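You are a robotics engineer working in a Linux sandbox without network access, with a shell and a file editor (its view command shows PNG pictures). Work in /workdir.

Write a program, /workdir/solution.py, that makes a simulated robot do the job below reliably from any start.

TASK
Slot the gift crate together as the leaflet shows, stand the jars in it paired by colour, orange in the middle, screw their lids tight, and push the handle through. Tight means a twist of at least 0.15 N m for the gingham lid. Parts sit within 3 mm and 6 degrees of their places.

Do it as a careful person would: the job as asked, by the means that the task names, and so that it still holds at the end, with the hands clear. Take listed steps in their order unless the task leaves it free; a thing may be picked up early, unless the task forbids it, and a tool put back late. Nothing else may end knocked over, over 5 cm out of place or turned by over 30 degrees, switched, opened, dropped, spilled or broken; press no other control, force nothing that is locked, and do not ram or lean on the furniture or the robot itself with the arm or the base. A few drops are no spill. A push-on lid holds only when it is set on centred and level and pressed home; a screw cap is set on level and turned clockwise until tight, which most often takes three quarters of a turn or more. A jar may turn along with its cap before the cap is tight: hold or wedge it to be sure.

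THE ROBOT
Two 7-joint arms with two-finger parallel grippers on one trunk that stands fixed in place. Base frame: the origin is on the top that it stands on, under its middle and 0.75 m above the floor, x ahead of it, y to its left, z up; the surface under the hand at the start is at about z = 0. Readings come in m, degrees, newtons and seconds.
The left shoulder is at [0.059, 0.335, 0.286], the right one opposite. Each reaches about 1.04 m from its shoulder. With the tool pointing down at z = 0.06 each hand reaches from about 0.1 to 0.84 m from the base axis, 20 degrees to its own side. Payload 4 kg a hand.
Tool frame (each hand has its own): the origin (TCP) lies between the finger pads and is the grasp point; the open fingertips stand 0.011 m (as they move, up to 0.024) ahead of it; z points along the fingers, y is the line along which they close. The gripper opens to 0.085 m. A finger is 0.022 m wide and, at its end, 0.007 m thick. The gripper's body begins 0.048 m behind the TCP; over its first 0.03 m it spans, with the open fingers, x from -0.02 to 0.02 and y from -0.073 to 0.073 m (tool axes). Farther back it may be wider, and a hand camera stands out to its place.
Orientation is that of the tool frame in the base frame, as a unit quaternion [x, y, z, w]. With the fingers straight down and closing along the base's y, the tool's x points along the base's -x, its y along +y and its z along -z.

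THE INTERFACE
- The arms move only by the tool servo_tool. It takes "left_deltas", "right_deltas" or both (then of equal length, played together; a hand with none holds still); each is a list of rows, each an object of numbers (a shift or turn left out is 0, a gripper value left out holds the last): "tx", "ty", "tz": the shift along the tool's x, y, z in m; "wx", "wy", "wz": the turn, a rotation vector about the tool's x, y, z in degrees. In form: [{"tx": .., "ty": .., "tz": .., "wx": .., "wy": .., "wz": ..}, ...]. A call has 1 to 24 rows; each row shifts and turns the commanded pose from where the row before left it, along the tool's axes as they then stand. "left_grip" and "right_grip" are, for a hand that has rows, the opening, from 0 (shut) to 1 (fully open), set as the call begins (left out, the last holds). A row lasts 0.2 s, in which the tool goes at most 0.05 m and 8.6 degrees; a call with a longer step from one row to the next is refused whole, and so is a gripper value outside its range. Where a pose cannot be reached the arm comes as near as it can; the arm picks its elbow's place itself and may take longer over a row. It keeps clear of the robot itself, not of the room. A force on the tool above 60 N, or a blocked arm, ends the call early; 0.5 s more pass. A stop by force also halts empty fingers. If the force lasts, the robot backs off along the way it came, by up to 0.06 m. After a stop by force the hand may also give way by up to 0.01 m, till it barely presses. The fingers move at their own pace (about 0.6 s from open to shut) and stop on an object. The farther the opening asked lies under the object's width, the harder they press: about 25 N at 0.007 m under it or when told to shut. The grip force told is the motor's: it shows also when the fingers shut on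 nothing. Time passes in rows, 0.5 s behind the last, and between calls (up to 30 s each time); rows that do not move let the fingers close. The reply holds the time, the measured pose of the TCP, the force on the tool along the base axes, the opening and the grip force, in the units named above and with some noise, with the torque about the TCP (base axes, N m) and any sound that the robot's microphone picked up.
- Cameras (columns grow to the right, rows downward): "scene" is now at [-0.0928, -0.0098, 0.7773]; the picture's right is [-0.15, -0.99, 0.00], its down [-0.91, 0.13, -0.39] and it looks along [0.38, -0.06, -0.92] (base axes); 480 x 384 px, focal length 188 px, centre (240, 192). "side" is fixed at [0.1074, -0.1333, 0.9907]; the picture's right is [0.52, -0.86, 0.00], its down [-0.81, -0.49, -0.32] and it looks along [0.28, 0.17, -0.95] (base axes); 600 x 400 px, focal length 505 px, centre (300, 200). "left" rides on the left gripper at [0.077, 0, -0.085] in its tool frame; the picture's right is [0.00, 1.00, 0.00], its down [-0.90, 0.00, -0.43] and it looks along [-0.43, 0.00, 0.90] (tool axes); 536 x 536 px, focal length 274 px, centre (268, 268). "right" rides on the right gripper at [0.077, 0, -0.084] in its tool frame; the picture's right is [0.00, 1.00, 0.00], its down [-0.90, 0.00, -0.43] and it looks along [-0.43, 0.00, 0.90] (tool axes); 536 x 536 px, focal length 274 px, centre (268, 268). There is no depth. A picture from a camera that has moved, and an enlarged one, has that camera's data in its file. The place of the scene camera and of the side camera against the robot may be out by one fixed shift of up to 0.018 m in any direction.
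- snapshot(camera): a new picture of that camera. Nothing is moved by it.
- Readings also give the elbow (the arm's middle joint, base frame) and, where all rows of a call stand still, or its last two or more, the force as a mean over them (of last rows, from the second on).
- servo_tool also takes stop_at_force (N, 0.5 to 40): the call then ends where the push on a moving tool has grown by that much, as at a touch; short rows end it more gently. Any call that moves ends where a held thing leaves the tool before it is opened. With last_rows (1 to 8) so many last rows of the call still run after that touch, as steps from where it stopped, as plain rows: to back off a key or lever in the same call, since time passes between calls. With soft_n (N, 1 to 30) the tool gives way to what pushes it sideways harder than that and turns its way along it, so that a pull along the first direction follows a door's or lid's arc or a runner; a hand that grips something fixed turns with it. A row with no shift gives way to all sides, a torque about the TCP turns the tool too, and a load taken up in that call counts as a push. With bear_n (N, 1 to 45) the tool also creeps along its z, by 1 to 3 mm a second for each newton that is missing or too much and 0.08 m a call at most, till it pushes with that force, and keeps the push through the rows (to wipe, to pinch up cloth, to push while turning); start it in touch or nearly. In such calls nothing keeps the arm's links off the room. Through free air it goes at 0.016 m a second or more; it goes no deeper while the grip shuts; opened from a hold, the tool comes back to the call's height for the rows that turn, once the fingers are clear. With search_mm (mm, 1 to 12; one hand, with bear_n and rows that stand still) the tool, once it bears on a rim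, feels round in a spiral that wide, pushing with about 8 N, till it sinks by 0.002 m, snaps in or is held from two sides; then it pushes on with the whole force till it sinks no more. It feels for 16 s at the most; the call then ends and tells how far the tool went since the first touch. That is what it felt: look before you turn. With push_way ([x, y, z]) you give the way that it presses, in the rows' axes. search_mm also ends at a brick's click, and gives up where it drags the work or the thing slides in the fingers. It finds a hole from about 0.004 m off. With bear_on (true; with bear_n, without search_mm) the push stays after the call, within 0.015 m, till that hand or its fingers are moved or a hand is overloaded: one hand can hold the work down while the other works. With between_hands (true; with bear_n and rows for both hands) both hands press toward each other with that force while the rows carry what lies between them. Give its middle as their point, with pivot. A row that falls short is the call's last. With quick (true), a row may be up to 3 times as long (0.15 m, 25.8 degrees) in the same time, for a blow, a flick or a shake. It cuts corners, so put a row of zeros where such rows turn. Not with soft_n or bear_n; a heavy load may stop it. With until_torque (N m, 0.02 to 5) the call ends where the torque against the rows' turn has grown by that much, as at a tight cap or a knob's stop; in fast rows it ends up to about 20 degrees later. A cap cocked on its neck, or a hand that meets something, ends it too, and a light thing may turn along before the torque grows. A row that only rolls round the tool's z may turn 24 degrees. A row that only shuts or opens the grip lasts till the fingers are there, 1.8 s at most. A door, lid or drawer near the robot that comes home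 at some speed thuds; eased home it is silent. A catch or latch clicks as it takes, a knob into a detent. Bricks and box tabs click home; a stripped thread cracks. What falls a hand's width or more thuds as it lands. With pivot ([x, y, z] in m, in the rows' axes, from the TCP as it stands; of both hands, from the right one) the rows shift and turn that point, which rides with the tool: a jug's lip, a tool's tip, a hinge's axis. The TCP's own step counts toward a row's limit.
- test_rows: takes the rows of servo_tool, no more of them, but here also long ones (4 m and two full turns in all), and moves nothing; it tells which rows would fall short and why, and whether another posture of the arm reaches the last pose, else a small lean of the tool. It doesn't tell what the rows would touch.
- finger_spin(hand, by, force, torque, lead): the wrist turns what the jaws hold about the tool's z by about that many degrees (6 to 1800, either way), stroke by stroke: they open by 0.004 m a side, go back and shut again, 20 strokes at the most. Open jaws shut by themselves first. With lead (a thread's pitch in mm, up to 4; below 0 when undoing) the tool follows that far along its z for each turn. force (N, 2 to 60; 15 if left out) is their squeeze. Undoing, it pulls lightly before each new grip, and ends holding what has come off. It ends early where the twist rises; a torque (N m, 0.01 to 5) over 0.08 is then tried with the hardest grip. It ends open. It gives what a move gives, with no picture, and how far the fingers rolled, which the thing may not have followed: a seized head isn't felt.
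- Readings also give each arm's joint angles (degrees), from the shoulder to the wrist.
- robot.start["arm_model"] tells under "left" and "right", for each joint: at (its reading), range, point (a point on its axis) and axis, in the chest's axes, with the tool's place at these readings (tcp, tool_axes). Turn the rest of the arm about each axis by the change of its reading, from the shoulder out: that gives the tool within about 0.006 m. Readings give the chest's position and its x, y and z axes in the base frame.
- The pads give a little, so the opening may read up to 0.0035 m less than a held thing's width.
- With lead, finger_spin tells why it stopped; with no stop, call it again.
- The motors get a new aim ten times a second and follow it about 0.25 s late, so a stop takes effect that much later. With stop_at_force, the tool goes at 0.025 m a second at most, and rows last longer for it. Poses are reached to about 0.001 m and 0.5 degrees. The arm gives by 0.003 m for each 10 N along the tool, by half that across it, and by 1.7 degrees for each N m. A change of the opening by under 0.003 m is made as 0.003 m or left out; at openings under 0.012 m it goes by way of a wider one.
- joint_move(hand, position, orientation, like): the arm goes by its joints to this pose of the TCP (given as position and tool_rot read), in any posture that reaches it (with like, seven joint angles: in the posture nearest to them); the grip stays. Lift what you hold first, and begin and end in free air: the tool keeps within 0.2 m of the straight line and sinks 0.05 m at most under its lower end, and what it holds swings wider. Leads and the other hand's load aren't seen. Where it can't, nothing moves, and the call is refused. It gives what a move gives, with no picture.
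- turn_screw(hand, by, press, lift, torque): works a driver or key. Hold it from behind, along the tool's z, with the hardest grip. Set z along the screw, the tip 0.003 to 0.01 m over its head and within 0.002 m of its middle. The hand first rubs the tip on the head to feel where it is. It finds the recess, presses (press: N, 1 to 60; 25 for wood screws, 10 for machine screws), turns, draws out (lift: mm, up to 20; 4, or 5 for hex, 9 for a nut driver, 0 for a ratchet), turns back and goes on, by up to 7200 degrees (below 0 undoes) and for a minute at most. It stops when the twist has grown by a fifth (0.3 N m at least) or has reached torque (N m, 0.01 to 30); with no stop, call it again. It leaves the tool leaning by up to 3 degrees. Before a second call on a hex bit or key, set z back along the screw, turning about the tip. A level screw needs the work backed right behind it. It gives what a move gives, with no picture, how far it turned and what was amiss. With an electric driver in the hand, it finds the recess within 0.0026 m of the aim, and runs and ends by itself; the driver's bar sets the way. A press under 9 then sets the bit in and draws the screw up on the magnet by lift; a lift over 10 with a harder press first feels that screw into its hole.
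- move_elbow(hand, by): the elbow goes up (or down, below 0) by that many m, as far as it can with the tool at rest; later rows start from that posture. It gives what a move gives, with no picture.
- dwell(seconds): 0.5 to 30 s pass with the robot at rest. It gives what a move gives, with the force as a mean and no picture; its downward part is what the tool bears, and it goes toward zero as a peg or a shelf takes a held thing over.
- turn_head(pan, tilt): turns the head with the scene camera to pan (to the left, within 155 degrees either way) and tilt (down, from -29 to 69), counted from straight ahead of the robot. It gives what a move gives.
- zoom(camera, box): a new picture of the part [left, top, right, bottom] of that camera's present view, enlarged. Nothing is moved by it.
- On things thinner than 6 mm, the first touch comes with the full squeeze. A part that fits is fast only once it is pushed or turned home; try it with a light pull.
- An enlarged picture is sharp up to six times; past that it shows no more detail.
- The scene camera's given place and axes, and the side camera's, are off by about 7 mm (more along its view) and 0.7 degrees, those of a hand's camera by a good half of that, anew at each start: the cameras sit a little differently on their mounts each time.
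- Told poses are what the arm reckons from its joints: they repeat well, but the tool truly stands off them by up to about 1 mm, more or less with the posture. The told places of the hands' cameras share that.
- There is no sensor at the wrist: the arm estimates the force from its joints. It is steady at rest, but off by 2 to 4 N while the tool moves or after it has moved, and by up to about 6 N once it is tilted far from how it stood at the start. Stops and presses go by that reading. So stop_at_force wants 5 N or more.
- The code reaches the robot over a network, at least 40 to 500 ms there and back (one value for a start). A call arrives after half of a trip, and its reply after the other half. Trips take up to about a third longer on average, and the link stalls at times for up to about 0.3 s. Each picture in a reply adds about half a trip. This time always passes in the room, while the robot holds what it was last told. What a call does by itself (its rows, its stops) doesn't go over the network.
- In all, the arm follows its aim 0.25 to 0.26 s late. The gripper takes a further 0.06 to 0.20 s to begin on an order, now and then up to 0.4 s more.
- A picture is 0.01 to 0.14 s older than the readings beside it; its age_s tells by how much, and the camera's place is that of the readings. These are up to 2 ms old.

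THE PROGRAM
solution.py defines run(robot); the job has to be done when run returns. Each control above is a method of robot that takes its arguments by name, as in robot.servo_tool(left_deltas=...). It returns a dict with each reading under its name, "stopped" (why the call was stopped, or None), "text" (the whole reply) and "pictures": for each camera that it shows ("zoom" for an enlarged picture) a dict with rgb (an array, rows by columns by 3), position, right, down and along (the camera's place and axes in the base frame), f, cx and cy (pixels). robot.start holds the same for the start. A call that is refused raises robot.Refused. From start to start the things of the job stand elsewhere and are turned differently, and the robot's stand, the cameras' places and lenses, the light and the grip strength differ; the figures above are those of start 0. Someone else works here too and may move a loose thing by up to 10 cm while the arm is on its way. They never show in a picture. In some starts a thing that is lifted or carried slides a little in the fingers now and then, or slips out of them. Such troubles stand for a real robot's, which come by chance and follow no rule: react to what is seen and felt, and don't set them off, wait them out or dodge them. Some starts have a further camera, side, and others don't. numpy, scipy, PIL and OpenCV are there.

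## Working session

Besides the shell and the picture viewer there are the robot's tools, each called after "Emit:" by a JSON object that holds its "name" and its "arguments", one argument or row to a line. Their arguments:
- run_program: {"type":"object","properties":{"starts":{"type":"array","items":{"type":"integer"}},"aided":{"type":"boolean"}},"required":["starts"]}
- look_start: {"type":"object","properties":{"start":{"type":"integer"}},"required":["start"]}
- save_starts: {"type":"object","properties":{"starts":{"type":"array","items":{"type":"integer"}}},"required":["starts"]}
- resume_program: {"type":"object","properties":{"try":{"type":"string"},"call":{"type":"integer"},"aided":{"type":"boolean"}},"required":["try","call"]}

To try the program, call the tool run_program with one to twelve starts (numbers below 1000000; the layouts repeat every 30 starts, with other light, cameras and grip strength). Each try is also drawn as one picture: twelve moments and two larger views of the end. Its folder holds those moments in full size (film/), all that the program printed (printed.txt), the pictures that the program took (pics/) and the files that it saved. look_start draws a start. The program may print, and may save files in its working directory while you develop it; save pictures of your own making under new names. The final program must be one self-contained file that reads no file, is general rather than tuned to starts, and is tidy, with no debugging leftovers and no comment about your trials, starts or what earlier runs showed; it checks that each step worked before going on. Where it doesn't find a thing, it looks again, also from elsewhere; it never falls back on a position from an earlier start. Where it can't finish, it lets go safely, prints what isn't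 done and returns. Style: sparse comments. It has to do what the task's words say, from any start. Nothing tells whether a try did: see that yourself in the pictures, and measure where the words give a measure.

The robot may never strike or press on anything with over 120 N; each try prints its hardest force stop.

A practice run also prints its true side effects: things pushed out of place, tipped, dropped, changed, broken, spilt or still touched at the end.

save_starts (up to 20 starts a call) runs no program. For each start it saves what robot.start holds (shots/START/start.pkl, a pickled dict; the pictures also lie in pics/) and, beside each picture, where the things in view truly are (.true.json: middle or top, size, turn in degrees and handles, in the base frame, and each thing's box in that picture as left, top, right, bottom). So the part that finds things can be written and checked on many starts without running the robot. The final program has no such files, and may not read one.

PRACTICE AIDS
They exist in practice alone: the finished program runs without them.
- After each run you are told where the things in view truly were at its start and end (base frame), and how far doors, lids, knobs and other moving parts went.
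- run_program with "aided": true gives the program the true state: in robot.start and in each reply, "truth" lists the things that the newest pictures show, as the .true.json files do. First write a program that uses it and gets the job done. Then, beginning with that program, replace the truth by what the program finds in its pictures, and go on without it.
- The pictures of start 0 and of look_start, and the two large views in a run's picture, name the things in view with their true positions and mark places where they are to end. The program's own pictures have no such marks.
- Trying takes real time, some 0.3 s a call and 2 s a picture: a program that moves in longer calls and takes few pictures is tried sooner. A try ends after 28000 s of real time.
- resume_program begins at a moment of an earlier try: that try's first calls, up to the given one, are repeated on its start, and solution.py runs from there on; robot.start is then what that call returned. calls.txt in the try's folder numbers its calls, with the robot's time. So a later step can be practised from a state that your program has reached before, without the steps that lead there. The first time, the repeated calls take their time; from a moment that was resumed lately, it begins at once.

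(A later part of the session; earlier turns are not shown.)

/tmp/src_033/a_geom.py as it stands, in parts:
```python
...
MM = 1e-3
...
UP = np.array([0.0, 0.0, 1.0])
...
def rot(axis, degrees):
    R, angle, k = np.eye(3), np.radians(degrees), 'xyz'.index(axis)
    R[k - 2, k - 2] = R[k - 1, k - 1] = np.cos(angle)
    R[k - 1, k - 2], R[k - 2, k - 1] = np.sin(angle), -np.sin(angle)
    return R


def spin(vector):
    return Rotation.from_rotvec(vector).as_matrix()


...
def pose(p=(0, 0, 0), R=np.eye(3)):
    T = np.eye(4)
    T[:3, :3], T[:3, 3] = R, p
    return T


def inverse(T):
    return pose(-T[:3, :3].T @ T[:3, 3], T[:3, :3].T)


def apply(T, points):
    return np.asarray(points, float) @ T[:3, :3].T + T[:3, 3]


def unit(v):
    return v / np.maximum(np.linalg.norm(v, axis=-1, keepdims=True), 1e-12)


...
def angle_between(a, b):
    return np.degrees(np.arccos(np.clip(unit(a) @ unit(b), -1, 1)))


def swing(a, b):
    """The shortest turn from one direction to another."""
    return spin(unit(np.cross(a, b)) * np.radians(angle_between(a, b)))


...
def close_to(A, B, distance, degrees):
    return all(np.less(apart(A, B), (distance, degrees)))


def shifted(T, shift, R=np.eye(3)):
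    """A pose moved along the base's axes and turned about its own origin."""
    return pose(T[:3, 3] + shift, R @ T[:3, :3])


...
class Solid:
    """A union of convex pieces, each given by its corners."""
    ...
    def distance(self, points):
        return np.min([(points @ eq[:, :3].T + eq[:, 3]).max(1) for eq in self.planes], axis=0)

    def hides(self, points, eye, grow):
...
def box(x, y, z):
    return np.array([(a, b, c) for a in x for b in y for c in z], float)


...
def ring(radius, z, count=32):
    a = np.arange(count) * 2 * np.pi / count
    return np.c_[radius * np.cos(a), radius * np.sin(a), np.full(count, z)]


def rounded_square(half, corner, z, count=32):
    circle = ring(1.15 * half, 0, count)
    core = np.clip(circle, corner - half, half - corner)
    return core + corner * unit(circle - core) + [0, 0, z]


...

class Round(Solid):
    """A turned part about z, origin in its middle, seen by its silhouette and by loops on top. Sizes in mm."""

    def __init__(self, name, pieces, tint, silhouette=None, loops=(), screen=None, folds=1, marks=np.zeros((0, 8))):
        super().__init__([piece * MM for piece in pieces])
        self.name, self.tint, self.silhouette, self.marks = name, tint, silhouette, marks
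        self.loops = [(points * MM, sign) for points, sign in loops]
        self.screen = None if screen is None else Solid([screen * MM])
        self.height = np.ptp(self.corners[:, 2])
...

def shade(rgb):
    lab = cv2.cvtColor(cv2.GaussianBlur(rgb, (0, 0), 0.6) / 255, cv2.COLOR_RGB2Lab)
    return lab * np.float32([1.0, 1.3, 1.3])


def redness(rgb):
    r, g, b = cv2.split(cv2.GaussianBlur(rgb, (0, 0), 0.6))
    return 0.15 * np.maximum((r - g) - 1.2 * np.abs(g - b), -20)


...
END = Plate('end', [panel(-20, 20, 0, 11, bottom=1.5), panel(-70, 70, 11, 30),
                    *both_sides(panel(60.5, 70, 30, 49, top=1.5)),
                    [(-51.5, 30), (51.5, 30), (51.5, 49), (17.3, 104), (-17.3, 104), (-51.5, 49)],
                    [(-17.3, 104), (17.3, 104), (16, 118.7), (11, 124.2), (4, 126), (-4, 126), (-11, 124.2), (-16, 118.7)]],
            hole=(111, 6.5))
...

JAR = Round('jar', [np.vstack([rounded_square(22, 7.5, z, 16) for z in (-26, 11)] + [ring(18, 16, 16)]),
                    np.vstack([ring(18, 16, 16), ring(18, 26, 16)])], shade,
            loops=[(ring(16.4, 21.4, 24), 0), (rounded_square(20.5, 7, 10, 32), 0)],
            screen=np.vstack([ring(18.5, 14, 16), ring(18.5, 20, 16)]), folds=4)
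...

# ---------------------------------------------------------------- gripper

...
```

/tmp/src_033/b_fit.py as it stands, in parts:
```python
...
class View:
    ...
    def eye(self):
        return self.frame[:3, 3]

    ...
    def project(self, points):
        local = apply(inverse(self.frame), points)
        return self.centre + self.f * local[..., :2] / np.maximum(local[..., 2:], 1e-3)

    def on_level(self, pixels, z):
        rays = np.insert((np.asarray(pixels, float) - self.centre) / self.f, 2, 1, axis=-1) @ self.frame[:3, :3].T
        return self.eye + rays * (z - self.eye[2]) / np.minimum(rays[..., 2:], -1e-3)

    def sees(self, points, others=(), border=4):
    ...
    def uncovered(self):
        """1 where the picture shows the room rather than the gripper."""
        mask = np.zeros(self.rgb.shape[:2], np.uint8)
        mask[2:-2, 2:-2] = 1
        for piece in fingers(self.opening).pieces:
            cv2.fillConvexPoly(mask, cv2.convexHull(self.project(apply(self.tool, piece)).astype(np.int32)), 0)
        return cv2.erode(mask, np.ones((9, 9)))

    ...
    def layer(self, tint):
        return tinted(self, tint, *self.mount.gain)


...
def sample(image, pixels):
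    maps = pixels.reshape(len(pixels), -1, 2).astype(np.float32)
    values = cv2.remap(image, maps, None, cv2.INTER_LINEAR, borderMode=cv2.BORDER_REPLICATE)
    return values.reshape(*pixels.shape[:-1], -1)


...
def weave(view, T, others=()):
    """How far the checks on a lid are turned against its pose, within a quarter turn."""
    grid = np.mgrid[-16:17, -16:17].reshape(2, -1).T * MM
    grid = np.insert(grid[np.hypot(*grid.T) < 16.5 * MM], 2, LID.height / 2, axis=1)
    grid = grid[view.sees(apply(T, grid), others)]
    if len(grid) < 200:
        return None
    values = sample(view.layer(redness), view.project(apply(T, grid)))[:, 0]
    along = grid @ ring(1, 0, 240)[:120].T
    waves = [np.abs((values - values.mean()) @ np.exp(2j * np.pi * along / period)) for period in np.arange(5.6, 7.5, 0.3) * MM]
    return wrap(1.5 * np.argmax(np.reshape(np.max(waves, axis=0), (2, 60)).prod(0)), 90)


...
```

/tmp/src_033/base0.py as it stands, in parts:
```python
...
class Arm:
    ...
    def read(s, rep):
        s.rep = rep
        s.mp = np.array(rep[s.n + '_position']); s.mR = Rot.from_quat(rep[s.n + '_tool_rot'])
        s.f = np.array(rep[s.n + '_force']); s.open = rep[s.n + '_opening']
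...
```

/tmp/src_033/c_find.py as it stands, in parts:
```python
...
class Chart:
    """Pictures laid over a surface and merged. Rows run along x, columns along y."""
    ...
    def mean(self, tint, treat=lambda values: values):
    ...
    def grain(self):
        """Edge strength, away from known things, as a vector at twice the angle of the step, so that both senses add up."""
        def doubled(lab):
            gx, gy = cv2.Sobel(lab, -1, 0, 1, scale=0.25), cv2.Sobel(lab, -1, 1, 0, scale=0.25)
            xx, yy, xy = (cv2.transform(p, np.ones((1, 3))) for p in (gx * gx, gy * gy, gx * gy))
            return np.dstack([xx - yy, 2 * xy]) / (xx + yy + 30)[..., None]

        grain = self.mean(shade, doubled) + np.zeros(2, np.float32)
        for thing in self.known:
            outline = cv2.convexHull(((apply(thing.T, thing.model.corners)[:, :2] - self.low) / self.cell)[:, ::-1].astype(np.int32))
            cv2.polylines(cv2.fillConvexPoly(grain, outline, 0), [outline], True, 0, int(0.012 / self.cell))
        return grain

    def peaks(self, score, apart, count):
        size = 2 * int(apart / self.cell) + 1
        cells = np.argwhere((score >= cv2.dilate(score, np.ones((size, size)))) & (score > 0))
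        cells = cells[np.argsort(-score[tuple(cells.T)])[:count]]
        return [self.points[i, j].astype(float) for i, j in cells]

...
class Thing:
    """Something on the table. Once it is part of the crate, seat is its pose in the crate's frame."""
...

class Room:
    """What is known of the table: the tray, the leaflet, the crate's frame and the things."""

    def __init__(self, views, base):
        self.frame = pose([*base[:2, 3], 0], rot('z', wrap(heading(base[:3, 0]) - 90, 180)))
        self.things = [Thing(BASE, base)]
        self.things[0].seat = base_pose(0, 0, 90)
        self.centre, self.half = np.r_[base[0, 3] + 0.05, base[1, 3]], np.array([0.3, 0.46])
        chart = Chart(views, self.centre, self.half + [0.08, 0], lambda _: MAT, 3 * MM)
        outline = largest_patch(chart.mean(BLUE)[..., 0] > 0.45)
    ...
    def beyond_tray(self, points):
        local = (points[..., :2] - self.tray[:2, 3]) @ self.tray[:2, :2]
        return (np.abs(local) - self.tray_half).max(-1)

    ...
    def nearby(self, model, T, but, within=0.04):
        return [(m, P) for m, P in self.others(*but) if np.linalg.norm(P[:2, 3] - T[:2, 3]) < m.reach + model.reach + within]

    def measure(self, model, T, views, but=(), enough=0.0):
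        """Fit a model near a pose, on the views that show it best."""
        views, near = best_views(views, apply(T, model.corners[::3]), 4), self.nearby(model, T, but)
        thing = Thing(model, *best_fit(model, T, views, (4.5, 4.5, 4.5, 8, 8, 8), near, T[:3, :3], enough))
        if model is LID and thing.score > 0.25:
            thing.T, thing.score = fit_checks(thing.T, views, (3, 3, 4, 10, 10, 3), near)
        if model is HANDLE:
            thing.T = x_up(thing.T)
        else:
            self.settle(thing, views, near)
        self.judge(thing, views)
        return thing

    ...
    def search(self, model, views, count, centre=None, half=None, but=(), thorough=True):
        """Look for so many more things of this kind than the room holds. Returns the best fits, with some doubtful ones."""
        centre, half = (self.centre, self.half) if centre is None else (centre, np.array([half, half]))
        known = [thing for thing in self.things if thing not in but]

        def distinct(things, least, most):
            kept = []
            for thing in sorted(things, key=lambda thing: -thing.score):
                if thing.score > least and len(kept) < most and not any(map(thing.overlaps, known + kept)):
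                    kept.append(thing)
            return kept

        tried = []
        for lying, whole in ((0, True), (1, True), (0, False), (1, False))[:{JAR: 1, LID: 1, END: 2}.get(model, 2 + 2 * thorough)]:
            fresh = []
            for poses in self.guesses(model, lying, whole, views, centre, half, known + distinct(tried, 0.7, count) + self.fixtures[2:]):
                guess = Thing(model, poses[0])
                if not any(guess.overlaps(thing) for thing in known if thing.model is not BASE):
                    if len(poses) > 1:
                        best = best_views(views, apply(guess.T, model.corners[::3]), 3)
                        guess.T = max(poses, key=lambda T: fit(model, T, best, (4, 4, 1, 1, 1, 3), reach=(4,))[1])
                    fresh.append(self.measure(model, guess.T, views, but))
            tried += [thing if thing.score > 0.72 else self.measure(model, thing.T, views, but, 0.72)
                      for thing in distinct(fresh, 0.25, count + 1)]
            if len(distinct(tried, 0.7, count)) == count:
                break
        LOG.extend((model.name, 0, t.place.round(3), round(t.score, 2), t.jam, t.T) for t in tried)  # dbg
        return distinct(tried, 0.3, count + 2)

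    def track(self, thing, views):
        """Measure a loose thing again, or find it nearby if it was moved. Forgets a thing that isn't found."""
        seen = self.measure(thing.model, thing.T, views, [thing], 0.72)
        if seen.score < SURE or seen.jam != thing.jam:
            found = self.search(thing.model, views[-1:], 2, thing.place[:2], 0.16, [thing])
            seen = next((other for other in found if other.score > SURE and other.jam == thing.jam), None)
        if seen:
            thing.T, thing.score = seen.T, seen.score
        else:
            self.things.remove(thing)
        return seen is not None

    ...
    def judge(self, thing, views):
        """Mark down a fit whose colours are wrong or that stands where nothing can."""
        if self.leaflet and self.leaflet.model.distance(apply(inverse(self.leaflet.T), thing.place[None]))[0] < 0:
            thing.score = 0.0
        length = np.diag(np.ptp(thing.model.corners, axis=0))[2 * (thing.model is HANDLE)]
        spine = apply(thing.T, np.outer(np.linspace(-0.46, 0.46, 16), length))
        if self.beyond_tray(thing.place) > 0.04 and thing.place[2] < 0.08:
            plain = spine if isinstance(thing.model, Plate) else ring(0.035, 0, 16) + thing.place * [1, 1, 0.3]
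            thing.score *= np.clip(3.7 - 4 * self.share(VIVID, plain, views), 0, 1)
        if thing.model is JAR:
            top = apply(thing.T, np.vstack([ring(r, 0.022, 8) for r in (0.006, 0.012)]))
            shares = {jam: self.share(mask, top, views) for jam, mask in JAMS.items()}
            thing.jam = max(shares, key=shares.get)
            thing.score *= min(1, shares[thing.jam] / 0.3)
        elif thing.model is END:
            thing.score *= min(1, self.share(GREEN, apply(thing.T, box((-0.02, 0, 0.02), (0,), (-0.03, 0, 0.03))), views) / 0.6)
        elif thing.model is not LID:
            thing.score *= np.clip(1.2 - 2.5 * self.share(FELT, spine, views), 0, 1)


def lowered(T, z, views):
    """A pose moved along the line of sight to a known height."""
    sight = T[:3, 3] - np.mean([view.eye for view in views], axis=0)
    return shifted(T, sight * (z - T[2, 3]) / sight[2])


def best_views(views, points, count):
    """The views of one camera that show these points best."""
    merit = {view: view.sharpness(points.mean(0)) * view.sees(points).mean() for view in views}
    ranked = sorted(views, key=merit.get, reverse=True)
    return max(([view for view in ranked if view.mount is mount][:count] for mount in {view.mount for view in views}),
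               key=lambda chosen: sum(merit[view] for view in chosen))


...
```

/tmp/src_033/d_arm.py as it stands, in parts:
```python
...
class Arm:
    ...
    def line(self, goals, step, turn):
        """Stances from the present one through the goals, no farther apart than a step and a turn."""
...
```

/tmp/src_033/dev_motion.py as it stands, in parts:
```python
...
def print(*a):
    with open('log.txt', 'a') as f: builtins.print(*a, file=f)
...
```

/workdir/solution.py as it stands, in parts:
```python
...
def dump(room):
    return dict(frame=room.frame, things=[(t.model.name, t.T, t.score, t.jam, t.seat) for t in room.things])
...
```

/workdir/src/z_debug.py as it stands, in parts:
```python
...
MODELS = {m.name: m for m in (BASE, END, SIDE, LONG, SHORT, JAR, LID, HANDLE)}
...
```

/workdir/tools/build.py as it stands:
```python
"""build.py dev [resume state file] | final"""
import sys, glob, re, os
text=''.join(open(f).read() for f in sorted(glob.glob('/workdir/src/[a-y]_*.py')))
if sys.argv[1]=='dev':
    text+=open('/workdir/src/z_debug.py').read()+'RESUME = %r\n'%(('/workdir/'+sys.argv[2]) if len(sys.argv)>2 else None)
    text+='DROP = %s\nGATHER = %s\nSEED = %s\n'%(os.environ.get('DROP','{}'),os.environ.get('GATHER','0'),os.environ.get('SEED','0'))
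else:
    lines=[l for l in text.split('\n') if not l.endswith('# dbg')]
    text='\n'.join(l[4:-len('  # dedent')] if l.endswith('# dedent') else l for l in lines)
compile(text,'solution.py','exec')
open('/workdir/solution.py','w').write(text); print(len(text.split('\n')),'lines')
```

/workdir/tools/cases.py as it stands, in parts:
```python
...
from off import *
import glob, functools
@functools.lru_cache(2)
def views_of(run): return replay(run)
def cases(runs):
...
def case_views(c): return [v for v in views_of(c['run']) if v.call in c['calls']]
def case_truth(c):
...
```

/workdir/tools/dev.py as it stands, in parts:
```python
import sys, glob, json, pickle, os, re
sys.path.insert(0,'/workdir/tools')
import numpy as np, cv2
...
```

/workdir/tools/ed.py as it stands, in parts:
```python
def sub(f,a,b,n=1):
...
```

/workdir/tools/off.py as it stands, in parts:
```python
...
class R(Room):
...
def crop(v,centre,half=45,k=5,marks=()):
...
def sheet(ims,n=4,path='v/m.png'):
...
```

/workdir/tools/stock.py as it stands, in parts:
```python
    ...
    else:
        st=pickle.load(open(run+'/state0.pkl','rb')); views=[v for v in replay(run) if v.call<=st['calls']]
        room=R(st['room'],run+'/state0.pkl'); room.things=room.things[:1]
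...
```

View /workdir/v/m.png

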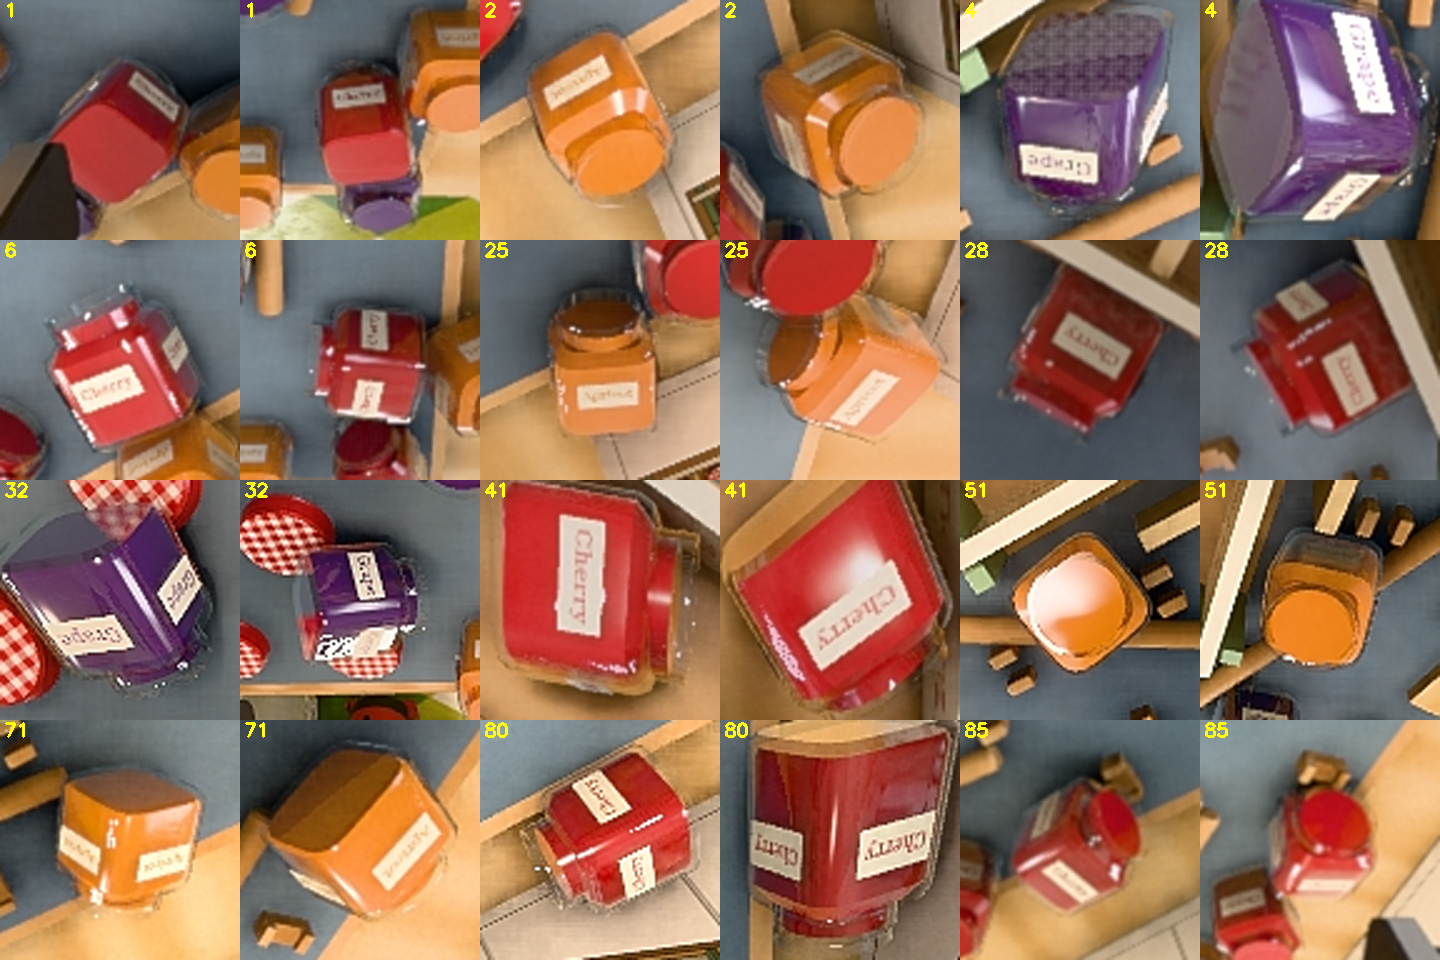

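```bash
cd /workdir && cat > tools/t3.py <<'EOF'
from cases import *
ims=[]; cand=[]
for run in ('runs/034_start23','runs/034_start29'):
  for v in views_of(run)[30:]:
    for n,T,s,j,seat in v.info['things']['things']:
        if n=='jar' and s>0.8 and abs(T[2,3]-0.035)<0.001 and not v.info['held']:
            for k in range(4):
                P=T@pose(R=rot('z',90*k)); e=apply(inverse(P),v.eye); c=unit(e)
                if c[0]>0.62 and abs(c[1])<0.12 and v.sees(apply(P,JAR.corners),[(S.MODELS[n2],T2) for n2,T2,*_ in v.info['things']['things'] if T2 is not T]).all(): cand.append((c[0]/np.linalg.norm(e),v,P))
cand.sort(key=lambda e:-e[0])
for m,v,P in cand[:8]:
    g=np.mgrid[0:400,0:360].astype(float); z=(20-g[0]/8)*MM; y=(g[1]/8-22.5)*MM
    pts=np.dstack([np.full_like(y,0.022),y,z]); im=sample(v.rgb,v.project(apply(P,pts))).astype(np.uint8).copy()
    for zz in range(-30,21,5): cv2.line(im,(0,(20-zz)*8),(20,(20-zz)*8),(0,255,0),1); cv2.putText(im,str(zz),(22,(20-zz)*8+4),0,0.4,(0,255,0),1)
    for yy in range(-20,21,5): cv2.line(im,(int((yy+22.5)*8),0),(int((yy+22.5)*8),400),(0,255,255),1) if abs(yy) in (0,15) else 0
    ims.append(im); print(apply(inverse(P),v.eye))
sheet(ims,4)
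EOF
python3 tools/t3.py
```

```text
[0.1548 0.0015 0.1739]
[ 0.2122 -0.025   0.205 ]
[ 0.192  -0.0066  0.2062]
[ 0.2161 -0.0225  0.2056]
[ 0.1852 -0.0133  0.2058]
[0.2316 0.0156 0.2188]
[ 0.2057 -0.0062  0.2192]
[0.3023 0.0136 0.2056]
```

View /workdir/v/m.png

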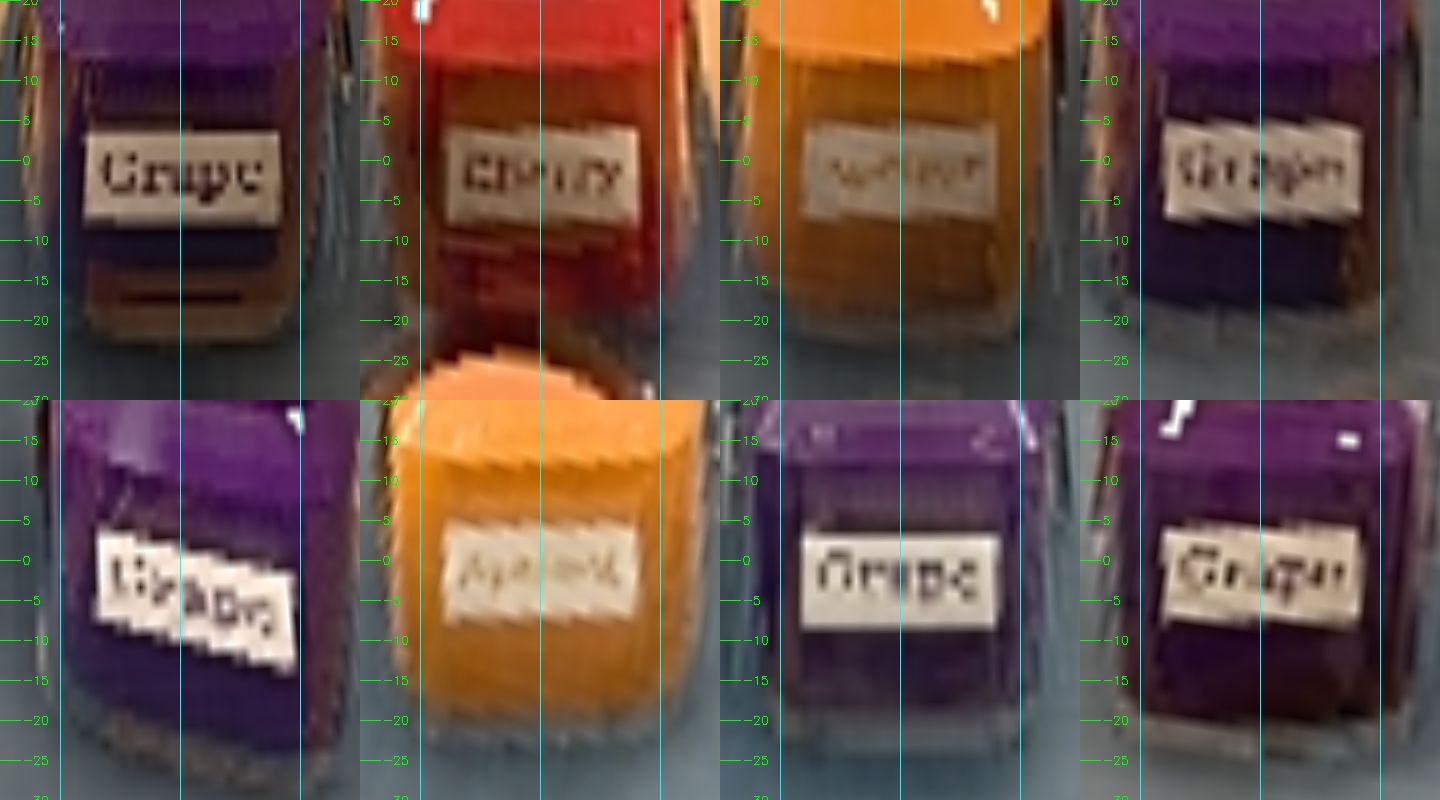

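```bash
cd /workdir && cat > tools/e1.py <<'EOF'
import sys; sys.path.insert(0,'/workdir/tools')
from ed import sub
s=open('/workdir/src/a_geom.py').read()
a,b=s.index('class Round(Solid):'),s.index('def shade(rgb):')
s=s[:a]+'''def stubs(a, b, sign, group, sides=(UP, UP)):
    """Edge stubs along lines, in mm: middle, half length, sign, group and two ways that must both point to the eye."""
    counts = np.ceil(np.linalg.norm(b - a, axis=1) / 9).astype(int)
    line = np.repeat(np.arange(len(a)), counts)
    steps = (b - a)[line] / counts[line, None]
    middles = a[line] + steps * (np.arange(len(line)) - np.searchsorted(line, line) + 0.5)[:, None]
    rest = (np.broadcast_to(column, (len(a), width))[line] for column, width in zip((sign, group, *sides), (1, 1, 3, 3)))
    return np.hstack([middles * MM, steps * 0.35 * MM, *rest])


def loop(points, sign, group, way, radial=0):
    """Stubs round a closed line that shows from one way; with radial, only on its near (1) or far (-1) side."""
    following = np.roll(points, -1, axis=0)
    return stubs(points, following, sign, group, (way, 1.5 * radial * unit((points + following) * [1, 1, 0]) if radial else way))


def checks(size, radius, z):
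    """Stubs of a gingham pattern with a corner in the middle."""
    k, j = np.array([(k, j) for k in range(-6, 7) for j in range(-6, 6) if (j + k) % 2 and np.hypot(k, j + 0.5) * size < radius]).T
    a, b = (np.c_[k * size, (j + part) * size, np.full(len(k), z)] for part in (0.07, 0.93))
    sign = (1 - 2 * (k % 2))[:, None]
    return [stubs(a, b, sign, 2), stubs(b[:, [1, 0, 2]], a[:, [1, 0, 2]], sign, 3)]


class Round(Solid):
    """A turned part about z, origin in its middle, seen by its silhouette and by marks on it. Sizes in mm."""

    def __init__(self, name, pieces, tint, sign=0, marks=(), folds=1):
        super().__init__([piece * MM for piece in pieces])
        self.name, self.tint, self.sign, self.marks = name, tint, sign, np.vstack([np.zeros((0, 14)), *marks])
        self.height = np.ptp(self.corners[:, 2])
        self.turns = [rot('z', 360 * k / folds) for k in range(folds)]

    def silhouette(self, view, T, corners):
        order = cv2.convexHull(view.project(apply(T, corners)).astype(np.float32), clockwise=True, returnPoints=False)[:, 0]
        return corners[order] / MM, corners[np.roll(order, -1)] / MM

    def showing(self, marks, eye):
        sight = unit(eye - marks[:, :3])
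        return marks[np.minimum((sight * marks[:, 8:11]).sum(1), (sight * marks[:, 11:]).sum(1)) > 0.3]

    def lines(self, view, T, eye):
        a, b = self.silhouette(view, T, self.corners)
        ends = np.sign(a[:, 2:]) * (np.abs(a - b)[:, 2:] < 9) * (self.height > 0.1)
        return np.vstack([self.showing(self.marks, eye), stubs(a, b, self.sign, 5 + ends)])

    def edges(self, view, T):
        rows = self.lines(view, T, apply(inverse(T), view.eye))
        return apply(T, rows[:, :3]), rows[:, 3:6] @ T[:3, :3].T, rows[:, 6], rows[:, 7]


class Jar(Round):
    """Clear glass. From above it shows by the top of the jam, from elsewhere also by the jam's outline and the labels."""

    def __init__(self):
        neck, shoulder, foot = ring(16.55, 21.4, 24), rounded_square(20.5, 7, 10), rounded_square(20.5, 7, -21.5)
        body = np.vstack([rounded_square(22, 7.5, z, 16) for z in (-26, 11)] + [ring(18, 16, 16)])
        super().__init__('jar', [body, np.vstack([ring(18, 16, 16), ring(18, 26, 16)])], shade, 0,
                         [loop(neck, 0, 0, UP), loop(shoulder, 0, 1, UP), loop(foot, 0, 3, -UP)], folds=4)
        self.jam = np.vstack([neck, shoulder, foot]) * MM
        self.collar = Solid([np.vstack([ring(18.5, 14, 16), ring(18.5, 20, 16)]) * MM])
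        label = box((22,), (-12, 12), (-8, 4))[[0, 1, 3, 2]]
        self.labels = np.vstack([loop(label @ R.T, 0, 2, R[:, 0]) for R in self.turns])

    def lines(self, view, T, eye):
        rows = self.showing(self.marks, eye)
        if unit(eye)[2] > 0:
            rows = rows[~self.collar.hides(rows[:, :3], eye, 0)]
        if unit(eye)[2] > 0.6:
            return rows
        a, b = self.silhouette(view, T, self.jam)
        real = (a[:, 2] > 15) == (b[:, 2] > 15)
        return np.vstack([rows, self.showing(self.labels, eye), stubs(a[real], b[real], 0, 5)])


'''+s[b:]
a,b=s.index("JAR = Round('jar'"),s.index('# ---------------------------------------------------------------- gripper')
s=s[:a]+'''JAR = Jar()
LID = Round('lid', [np.vstack([ring(21.3, -5.5, 24), ring(21.3, 3.7, 24), ring(20, 5.5, 24)])], redness, 1,
            [loop(ring(19.65, 5.5, 24), -1, 0, UP, 1), loop(ring(19, -5.5, 24), 1, 1, -UP, -1)], folds=24)
GINGHAM = Round('lid', [LID.corners / MM], rosiness, 1, checks(3.25, 18, 5.5))
HANDLE = Round('handle', [np.vstack([ring(r, z * s, 16) for r, z in ((6, 98.5), (5, 99.5)) for s in (-1, 1)])], shade)


'''+s[b:]
s=s.replace('''def redness(rgb):''','''def doubled(lab):
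    """Edge strength as a vector at twice the angle of the step, so that both senses add up."""
    gx, gy = cv2.Sobel(lab, -1, 0, 1, scale=0.25), cv2.Sobel(lab, -1, 1, 0, scale=0.25)
    xx, yy, xy = (cv2.transform(p, np.ones((1, 3))) for p in (gx * gx, gy * gy, gx * gy))
    return np.dstack([xx - yy, 2 * xy]) / (xx + yy + 30)[..., None]


def redness(rgb):''')
open('/workdir/src/a_geom.py','w').write(s)
sub('c_find.py','''        """Edge strength, away from known things, as a vector at twice the angle of the step, so that both senses add up."""
        def doubled(lab):
            gx, gy = cv2.Sobel(lab, -1, 0, 1, scale=0.25), cv2.Sobel(lab, -1, 1, 0, scale=0.25)
            xx, yy, xy = (cv2.transform(p, np.ones((1, 3))) for p in (gx * gx, gy * gy, gx * gy))
            return np.dstack([xx - yy, 2 * xy]) / (xx + yy + 30)[..., None]

''','''        """The edges that run away from known things."""
''')
sub('b_fit.py','''    if len(grid) < 200:
''','''    if len(grid) < 200 or unit(view.eye - T[:3, 3]) @ T[:3, 2] < 0.35:
''')
sub('c_find.py','''class Room:
''','''class Rummage:
    """A search for a thing that may lie any way round, by the edges that the known things do not explain."""

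    def __init__(self, room, views, centre, half, known):
        self.room, self.views, self.centre, self.half, self.known = room, views, centre, half, known
        self.free, self.grain = {}, {}
        for view in views:
            self.free[view] = view.uncovered.copy()
            for thing in known:
                points, halves = thing.model.edges(view, thing.T)[:2]
                seen = view.sees(points, room.nearby(thing.model, thing.T, [thing]))
                ends = view.project(points[seen, None] + halves[seen, None] * [[-1.5], [1.5]])
                cv2.polylines(self.free[view], list(ends.round().astype(np.int32)), False, 0, 3)
            self.grain[view] = cv2.GaussianBlur(doubled(view.layer(shade)) * self.free[view][..., None], (0, 0), 1.5)

    def along(self, view, points, ways):
        """How strongly the picture has edges through these points that run these ways."""
        pixels = view.project(points)
        u, v = np.moveaxis(unit(view.project(points + ways) - pixels), -1, 0)
        grain = sample(self.grain[view], pixels)
        return grain[..., 0] * (u * u - v * v) - grain[..., 1] * 2 * u * v

    def is_open(self, points, margin):
        """True for points in the search area that belong to no known thing."""
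        free = (np.abs(points[:, :2] - self.centre) < self.half).all(1)
        for thing in self.known + self.room.fixtures[2:]:
            free &= thing.model.distance(apply(inverse(thing.T), points)) > margin
        return free

    def lines(self, longest, count):
        """Straight edges in space: each line of a picture is raised to where the other pictures show it too."""
        levels, found = np.arange(0, 0.13, 2.5 * MM)[:, None], []
        pairs, parts = np.indices((len(levels),) * 2).reshape(2, -1), np.linspace(0.05, 0.95, 7)[:, None]
        for view in self.views:
            for channel in (0, 2):
                segments = cv2.createLineSegmentDetector().detect(np.ascontiguousarray(view.rgb[..., channel]))[0]
                for ends in [] if segments is None else segments.reshape(-1, 2, 2):
                    a, b = (view.on_level(np.tile(end, (len(levels), 1)), levels) for end in ends)
                    if (not 0.014 < np.linalg.norm(a[8] - b[8]) < 1.2 * longest or (np.abs(a[8] + b[8] - 2 * np.r_[self.centre, 0]) > 2 * self.half).any()
                            or sample(self.free[view], ends[0] + parts * (ends[1] - ends[0])).mean() < 0.5):
                        continue
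                    a, b = a[pairs[0]], b[pairs[1]]
                    gentle = np.abs(unit(b - a)[:, 2]) < 0.7
                    a, b = a[gentle, None], b[gentle, None]
                    merit = np.mean([self.along(other, a + parts * (b - a), unit(b - a) * MM).mean(1) for other in self.views if other is not view], 0)
                    k = np.argmax(merit)
                    found.append((merit[k] * np.linalg.norm(b[k] - a[k]) ** 0.3, a[k, 0], b[k, 0], view))
        kept = []
        for _, a, b, view in sorted(found, key=lambda entry: -entry[0]):
            middle, way, points = (a + b) / 2, unit(b - a), a + parts * (b - a)
            on_rim = (np.abs(self.room.beyond_tray(points) + 3 * MM) < 8 * MM).all() and middle[2] < 0.02
            if len(kept) < count and not on_rim and self.is_open(points, 1 * MM).mean() > 0.5 and not any(
                    np.linalg.norm(np.cross(points - m, w), axis=1).max() < 3 * MM and abs((middle - m) @ w) < 0.04 for m, w, _ in kept):
                kept.append((middle, way, view))
        return kept

    def by_lines(self, model):
        """Turns of the model, each with the shifts that lay one of its edges on a line."""
        axes = {HANDLE: [UP], END: unit(np.array([(1, 0, 0), (-34.2, 0, 55), (34.2, 0, -55)]))}.get(model, [np.eye(3)[0]])
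        rolls = {END: 60, HANDLE: 1}.get(model, 30)
        for (middle, way, view), axis, roll in product(self.lines(0.03 if model is JAR else 2 * model.reach, 12 if model is END else 24), axes, range(rolls)):
            T = pose(middle, spin(way * 2 * np.pi * roll / rolls) @ swing(axis, way))
            points, halves = model.edges(view, T)[:2]
            parallel = np.abs(unit(halves) @ way) > 0.995
            if parallel.any():
                yield T, middle - np.vstack([points[parallel] + halves[parallel] * part for part in (-0.7, 0.7)])

    def by_colour(self):
        """Turns of a lid, each with shifts, round the places that look red from all sides."""
        found = []
        for level in np.arange(0.008, 0.1, 0.012):
            chart = Chart(self.views, self.centre, (self.half, self.half), lambda _, z=level: z, 3 * MM)
            red = cv2.GaussianBlur(chart.mean(reddish), (0, 0), 0.012 / chart.cell)
            found += [(red[tuple(np.round((p[:2] - chart.low) / chart.cell).astype(int))], p) for p in chart.peaks(red, 0.015, 20)]
        places = []
        for _, place in sorted(found, key=lambda entry: -entry[0]):
            if len(places) < 5 and self.is_open(place[None], 6 * MM)[0] and all(np.linalg.norm(place - p) > 0.015 for p in places):
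                places.append(place)
        axes = [rot('z', yaw) @ rot('y', tilt) for tilt in range(0, 181, 15) for yaw in np.arange(0, 360, 360 / (1 + int(23 * np.sin(np.radians(tilt)))))]
        return ((pose(place, R), box(*[np.arange(-9, 10, 3) * MM] * 3)) for place in places for R in axes)

    def guesses(self, model, count):
        ranked = []
        for T, shifts in self.by_colour() if model is LID else self.by_lines(model):
            shifts = shifts[shifts[:, 2] + apply(T, model.corners)[:, 2].min() > -4 * MM]
            if len(shifts):
                edges = [(view, *model.edges(view, T)[:2]) for view in best_views(self.views, T[None, :3, 3], 4)]
                merit = np.hstack([self.along(view, points[::2] + shifts[:, None], halves[::2]) for view, points, halves in edges]).mean(1)
                ranked.append((merit.max(), shifted(T, shifts[merit.argmax()])))
        kept = []
        for merit, T in sorted(ranked, key=lambda entry: -entry[0]):
            if len(kept) < count and not any(map(Thing(model, T).overlaps, self.known)) and not any(
                    close_to(T @ pose(R=turn), other, 5 * MM, 20) for other in kept for turn in model.turns):
                kept.append(T)
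        return kept


class Room:
''')
sub('c_find.py','''        if model is LID and thing.score > 0.25:
''','''        if model is LID and thing.score > 0.25 and thing.T[2, 2] > 0:
''')
sub('c_find.py','''    def track(self, thing, views):
''','''    def rummage(self, model, views, centre, half=0.2):
        """The best fits for a thing that may have tumbled near a place."""
        guesses = Rummage(self, views, centre[:2], half, self.things).guesses(model, 14)
        found = sorted((self.measure(model, T, views) for T in guesses), key=lambda thing: -thing.score)
        found = [self.measure(model, thing.T, views, enough=0.72) for thing in found[:4]]
        return sorted((thing for thing in found if not any(map(thing.overlaps, self.things))), key=lambda thing: -thing.score)

    def track(self, thing, views):
''')
sub('c_find.py','''            top = apply(thing.T, np.vstack([ring(r, 0.022, 8) for r in (0.006, 0.012)]))
''','''            top = apply(thing.T, np.vstack([ring(r, 0.022 if thing.T[2, 2] > 0.7 else -0.015, 8) for r in (0.006, 0.012)]))
''')
EOF
python3 tools/e1.py && python3 tools/build.py dev && cat > tools/rum.py <<'EOF'
"""rum.py kind|indices : the any-attitude search on drop cases"""
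from cases import *
S.trace=lambda *a: None
cs=cases(sorted(glob.glob(os.environ.get('RUNS','runs/034*'))))
pick=[k for k,c in enumerate(cs) if str(k) in sys.argv[1:] or c['name'].split()[0] in sys.argv[1:]]
ims=[]
for k in pick:
    c=cs[k]; vs=case_views(c)[-7:]; tr=case_truth(c)
    if len(vs)<4: continue
    room=R(vs[0].info['things'],c['run']+'/state0.pkl'); t0=time.time()
    found=room.rummage(S.MODELS[c['name']],vs,c['T'][:3,3])
    def note(f):
        t=min(tr,key=lambda t:np.linalg.norm(t['centre']-f.place),default=None)
        return '%.2f %s tilt %.0f'%(f.score,f.jam or '',angle_between(f.T[:3,2],UP))+(' d%.0f/%s'%(1000*np.linalg.norm(t['centre']-f.place),t.get('tilt')) if t else '')
    print(k,c['name'],c['jam'] or '','%.0fs'%(time.time()-t0),' | '.join(map(note,found[:3])),flush=True)
    for f in found[:1]:
        v=best_views(vs[-4:],f.place[None],1)[0]; h=int(f.model.reach*1250)+15
        im=crop(v,f.place,h,120/h,[(f.model.edges(v,f.T)[0],(0,255,0))]).copy(); im=cv2.resize(im,(240,240)); cv2.putText(im,'%d %.2f'%(k,f.score),(4,16),0,0.6,(255,255,0),2); ims.append(im)
sheet(ims,6,'v/rum_%s.png'%sys.argv[1])
EOF
(python3 tools/rum.py 1 2 4 6 25 28 32 41 > /tmp/a.txt 2>&1 &  python3 tools/rum.py 10 12 14 38 53 57 58 63 > /tmp/b.txt 2>&1; wait); cat /tmp/a.txt /tmp/b.txt
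```

```text
2453 lines
1 jar cherry 17s 0.78 cherry tilt 180 d1/180 | 0.77 cherry tilt 180 d1/180 | 0.69 cherry tilt 143 d9/180
2 jar apricot 20s 0.84 apricot tilt 33 d1/31 | 0.78 cherry tilt 180 d68/31 | 0.78 cherry tilt 180 d68/31
4 jar grape 19s 0.77 cherry tilt 180 d227/125 | 0.77 cherry tilt 180 d227/125 | 0.77 cherry tilt 180 d227/125
6 jar cherry 21s 0.77 cherry tilt 90 d1/90 | 0.71 cherry tilt 90 d6/90 | 0.69 cherry tilt 178 d11/90
25 jar apricot 18s 0.82 cherry tilt 0 d62/90 | 0.81 cherry tilt 0 d114/90 | 0.81 cherry tilt 0 d114/90
28 jar cherry 17s 0.81 cherry tilt 60 d1/59 | 0.81 cherry tilt 60 d1/59 | 0.61 cherry tilt 114 d8/59
32 jar grape 20s 0.79 apricot tilt 0 d130/113 | 0.79 apricot tilt 0 d130/113 | 0.79 apricot tilt 0 d130/113
41 jar cherry 21s 0.75 cherry tilt 90 d1/90 | 0.63 cherry tilt 90 d3/90 | 0.57 cherry tilt 109 d2/90
10 end  26s 0.89  tilt 90 d1/90 | 0.89  tilt 90 d1/90 | 0.88  tilt 90 d1/90
12 side  22s 0.89  tilt 89 d1/89 | 0.89  tilt 89 d1/89 | 0.88  tilt 89 d1/89
14 long divider  20s 0.93  tilt 82 d1/83 | 0.93  tilt 82 d1/83 | 0.93  tilt 82 d1/83
38 short divider  15s 0.84  tilt 28 d1/28 | 0.84  tilt 28 d1/28 | 0.50  tilt 49 d133/28
53 side  23s 0.87  tilt 119 d0/118 | 0.87  tilt 119 d0/118 | 0.66  tilt 61 d0/118
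57 short divider  17s 0.78  tilt 90 d2/90 | 0.78  tilt 90 d2/90 | 0.68  tilt 93 d77/90
58 handle  17s 0.85  tilt 99 d1/81 | 0.84  tilt 81 d1/81 | 0.84  tilt 81 d1/81
63 end  25s 0.88  tilt 84 d1/84 | 0.88  tilt 84 d1/84 | 0.88  tilt 84 d1/84
```

```bash
cd /workdir && cat > tools/e1.py <<'EOF'
import sys; sys.path.insert(0,'/workdir/tools')
from ed import sub
sub('c_find.py','''        found = sorted((self.measure(model, T, views) for T in guesses), key=lambda thing: -thing.score)
        found = [self.measure(model, thing.T, views, enough=0.72) for thing in found[:4]]
        return sorted((thing for thing in found if not any(map(thing.overlaps, self.things))), key=lambda thing: -thing.score)
''','''        found = distinct([self.measure(model, T, views) for T in guesses], self.things, 0.25, 4)
        return distinct([self.measure(model, thing.T, views, enough=0.72) for thing in found], self.things, 0.3, 4)
''')
sub('c_find.py','''
        def distinct(things, least, most):
            kept = []
            for thing in sorted(things, key=lambda thing: -thing.score):
                if thing.score > least and len(kept) < most and not any(map(thing.overlaps, known + kept)):
                    kept.append(thing)
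            return kept

        tried = []
''','''        tried = []
''')
for a in ('distinct(tried, 0.7, count)','distinct(fresh, 0.25','distinct(tried, 0.3'):
    sub('c_find.py',a,a.replace(', ',', known, ',1),0)
sub('c_find.py','''def lowered(T, z, views):''','''def distinct(things, known, least, most):
    """The best few fits that overlap neither each other nor a known thing."""
    kept = []
    for thing in sorted(things, key=lambda thing: -thing.score):
        if thing.score > least and len(kept) < most and not any(map(thing.overlaps, known + kept)):
            kept.append(thing)
    return kept


def lowered(T, z, views):''')
EOF
python3 tools/e1.py && python3 tools/build.py dev && cat > tools/rum.py <<'EOF'
"""rum.py tag start... : the any-attitude search on the drop cases of these starts, in order; finds are kept as known"""
from cases import *
S.trace=lambda *a: None
cs=cases(sorted(glob.glob(os.environ.get('RUNS','runs/034*'))))
ims=[]; extra={}; out={}
for k,c in enumerate(cs):
    if c['run'].split('start')[1] not in sys.argv[2:]: continue
    vs=case_views(c)[-7:]; tr=case_truth(c)
    if len(vs)<4: continue
    room=R(vs[0].info['things'],c['run']+'/state0.pkl'); t0=time.time()
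    for t in extra.setdefault(c['run'],[]):
        if np.linalg.norm(t.place-c['T'][:3,3]*[1,1,0])>0.25 or (seen:=room.measure(t.model,t.T,vs,enough=0.6)).score>0.55 and not setattr(t,'T',seen.T): room.things.append(t)
    found=room.rummage(S.MODELS[c['name']],vs,c['T'][:3,3])
    def note(f):
        t=min(tr,key=lambda t:np.linalg.norm(t['centre']-f.place),default=None)
        return '%.2f %s tilt %.0f'%(f.score,f.jam or '',angle_between(f.T[:3,2],UP))+(' d%.0f/%s'%(1000*np.linalg.norm(t['centre']-f.place),t.get('tilt')) if t else '')
    print(k,c['name'],c['jam'] or '','%.0fs'%(time.time()-t0),' | '.join(map(note,found[:3])),flush=True)
    extra[c['run']]=[t for t in room.things if t in extra[c['run']]]+[f for f in found if f.score>0.65]
    out[k]=[(f.model.name,f.T,f.score,f.jam) for f in found]
    for f in found[:1]:
        v=best_views(vs[-4:],f.place[None],1)[0]; h=int(f.model.reach*1250)+15
        im=crop(v,f.place,h,120/h,[((GINGHAM if f.model is LID and f.T[2,2]>0.5 else f.model).edges(v,f.T)[0],(0,255,0))]).copy(); im=cv2.resize(im,(200,200)); cv2.putText(im,'%d %.2f'%(k,f.score),(4,16),0,0.6,(255,255,0),2); ims.append(im)
sheet(ims,8,'v/rum_%s.png'%sys.argv[1]); pickle.dump(out,open('v/rum_%s.pkl'%sys.argv[1],'wb'))
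EOF
sed -i 's/^import glob, functools/import glob, functools, os/' tools/cases.py
mkdir -p /tmp/w1 && cp solution.py /tmp/w1/; (OMP_NUM_THREADS=1 OPENBLAS_NUM_THREADS=1 nohup python3 tools/rum.py a 10 19 22 23 24 > /tmp/a.txt 2>&1 &  OMP_NUM_THREADS=1 OPENBLAS_NUM_THREADS=1 nohup python3 tools/rum.py b 25 26 27 29 8 > /tmp/b.txt 2>&1 &) ; sleep 5; echo started
```

```text
2453 lines
started
```

```bash
sleep 420; cat /tmp/a.txt /tmp/b.txt | cut -c1-150
```

```text
0 handle  20s 0.88  tilt 90 d2/90 | 0.35  tilt 90 d124/90 | 0.30  tilt 97 d133/90
1 jar cherry 16s 0.78 cherry tilt 180 d1/180
2 jar apricot 17s 0.84 apricot tilt 33 d1/31
3 lid  11s 0.89  tilt 0
4 jar grape 17s 0.74 grape tilt 127 d1/125
5 lid  13s 0.81  tilt 0 d1/0
6 jar cherry 23s 0.77 cherry tilt 90 d1/90
7 lid  17s 0.86  tilt 0 d206/0
8 jar apricot 20s 0.80 apricot tilt 180 d1/180
9 lid  16s 0.86  tilt 15 d0/15
10 end  35s 0.89  tilt 90 d1/90
11 end  21s 
12 side  27s 0.89  tilt 89 d1/89
13 side  25s 0.86  tilt 96 d1/96 | 0.43  tilt 66 d122/89 | 0.43  tilt 58 d16/96
14 long divider  20s 0.93  tilt 82 d1/83
15 short divider  22s 0.95  tilt 0 d1/0 | 0.50  tilt 168 d96/0
16 handle  21s 0.96  tilt 88 d1/88 | 0.39  tilt 90 d69/88
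17 jar cherry 17s 0.82 cherry tilt 176 d11/0
18 lid  13s 0.90  tilt 180
19 jar apricot 18s 0.82 apricot tilt 0 d0/0
20 lid  15s 0.89  tilt 0 d1/0
21 jar grape 17s 
22 lid  12s 0.88  tilt 16 d149/0 | 0.85  tilt 0 d178/0
23 jar cherry 19s 0.83 cherry tilt 0 d1/0
24 lid  15s 0.34  tilt 163 d2/180
25 jar apricot 15s 0.83 apricot tilt 90 d0/90
26 lid  13s 
27 handle  15s 0.95  tilt 90 d1/90 | 0.40  tilt 89 d141/90
28 jar cherry 12s 0.81 cherry tilt 60 d1/59
29 lid  9s 0.96  tilt 0
45 long divider  18s 0.89  tilt 0 d1/0
46 short divider  23s 0.92  tilt 0 d1/0 | 0.33  tilt 81 d136/0
47 short divider  25s 0.94  tilt 90 d1/90
48 handle  17s 0.93  tilt 90 d1/90 | 0.34  tilt 82 d232/90
49 jar cherry 21s 0.84 cherry tilt 0 d1/0
50 lid  13s 0.92  tilt 0 d1/0
51 jar apricot 23s 0.80 apricot tilt 17 d1/18
52 lid  16s 0.32  tilt 169 d99/0
53 side  22s 0.87  tilt 119 d0/118 | 0.47  tilt 79 d14/118
54 side  24s 0.80  tilt 124 d0/123 | 0.46  tilt 30 d149/118 | 0.36  tilt 53 d10/123
55 long divider  19s 0.86  tilt 89 d1/90
56 short divider  20s 0.82  tilt 90 d1/90
57 short divider  16s 0.80  tilt 96 d1/97 | 0.51  tilt 180 d190/97 | 0.38  tilt 17 d68/97
58 handle  16s 0.84  tilt 81 d1/81 | 0.46  tilt 90 d163/81
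59 jar cherry 17s 0.84 cherry tilt 0 d1/0
60 lid  13s 
61 jar apricot 19s 0.80 apricot tilt 10 d1/10
62 lid  14s 0.87  tilt 0
63 end  31s 0.88  tilt 84 d1/84
64 end  22s 0.86  tilt 79 d1/80
65 side  17s 0.94  tilt 0 d1/0
66 side  19s 0.88  tilt 0 d1/0
67 long divider  16s 0.78  tilt 173 d1/7 | 0.36  tilt 26 d144/7
68 short divider  15s 0.91  tilt 90 d1/90
69 handle  21s 0.89  tilt 93 d1/87 | 0.74  tilt 96 d14/87 | 0.47  tilt 91 d161/87
70 jar cherry 15s 0.81 cherry tilt 90 d1/90
71 jar apricot 20s 0.73 apricot tilt 92 d1/90
72 lid  11s 0.89  tilt 0 d324/0
73 handle  10s 0.86  tilt 90 d1/90
```

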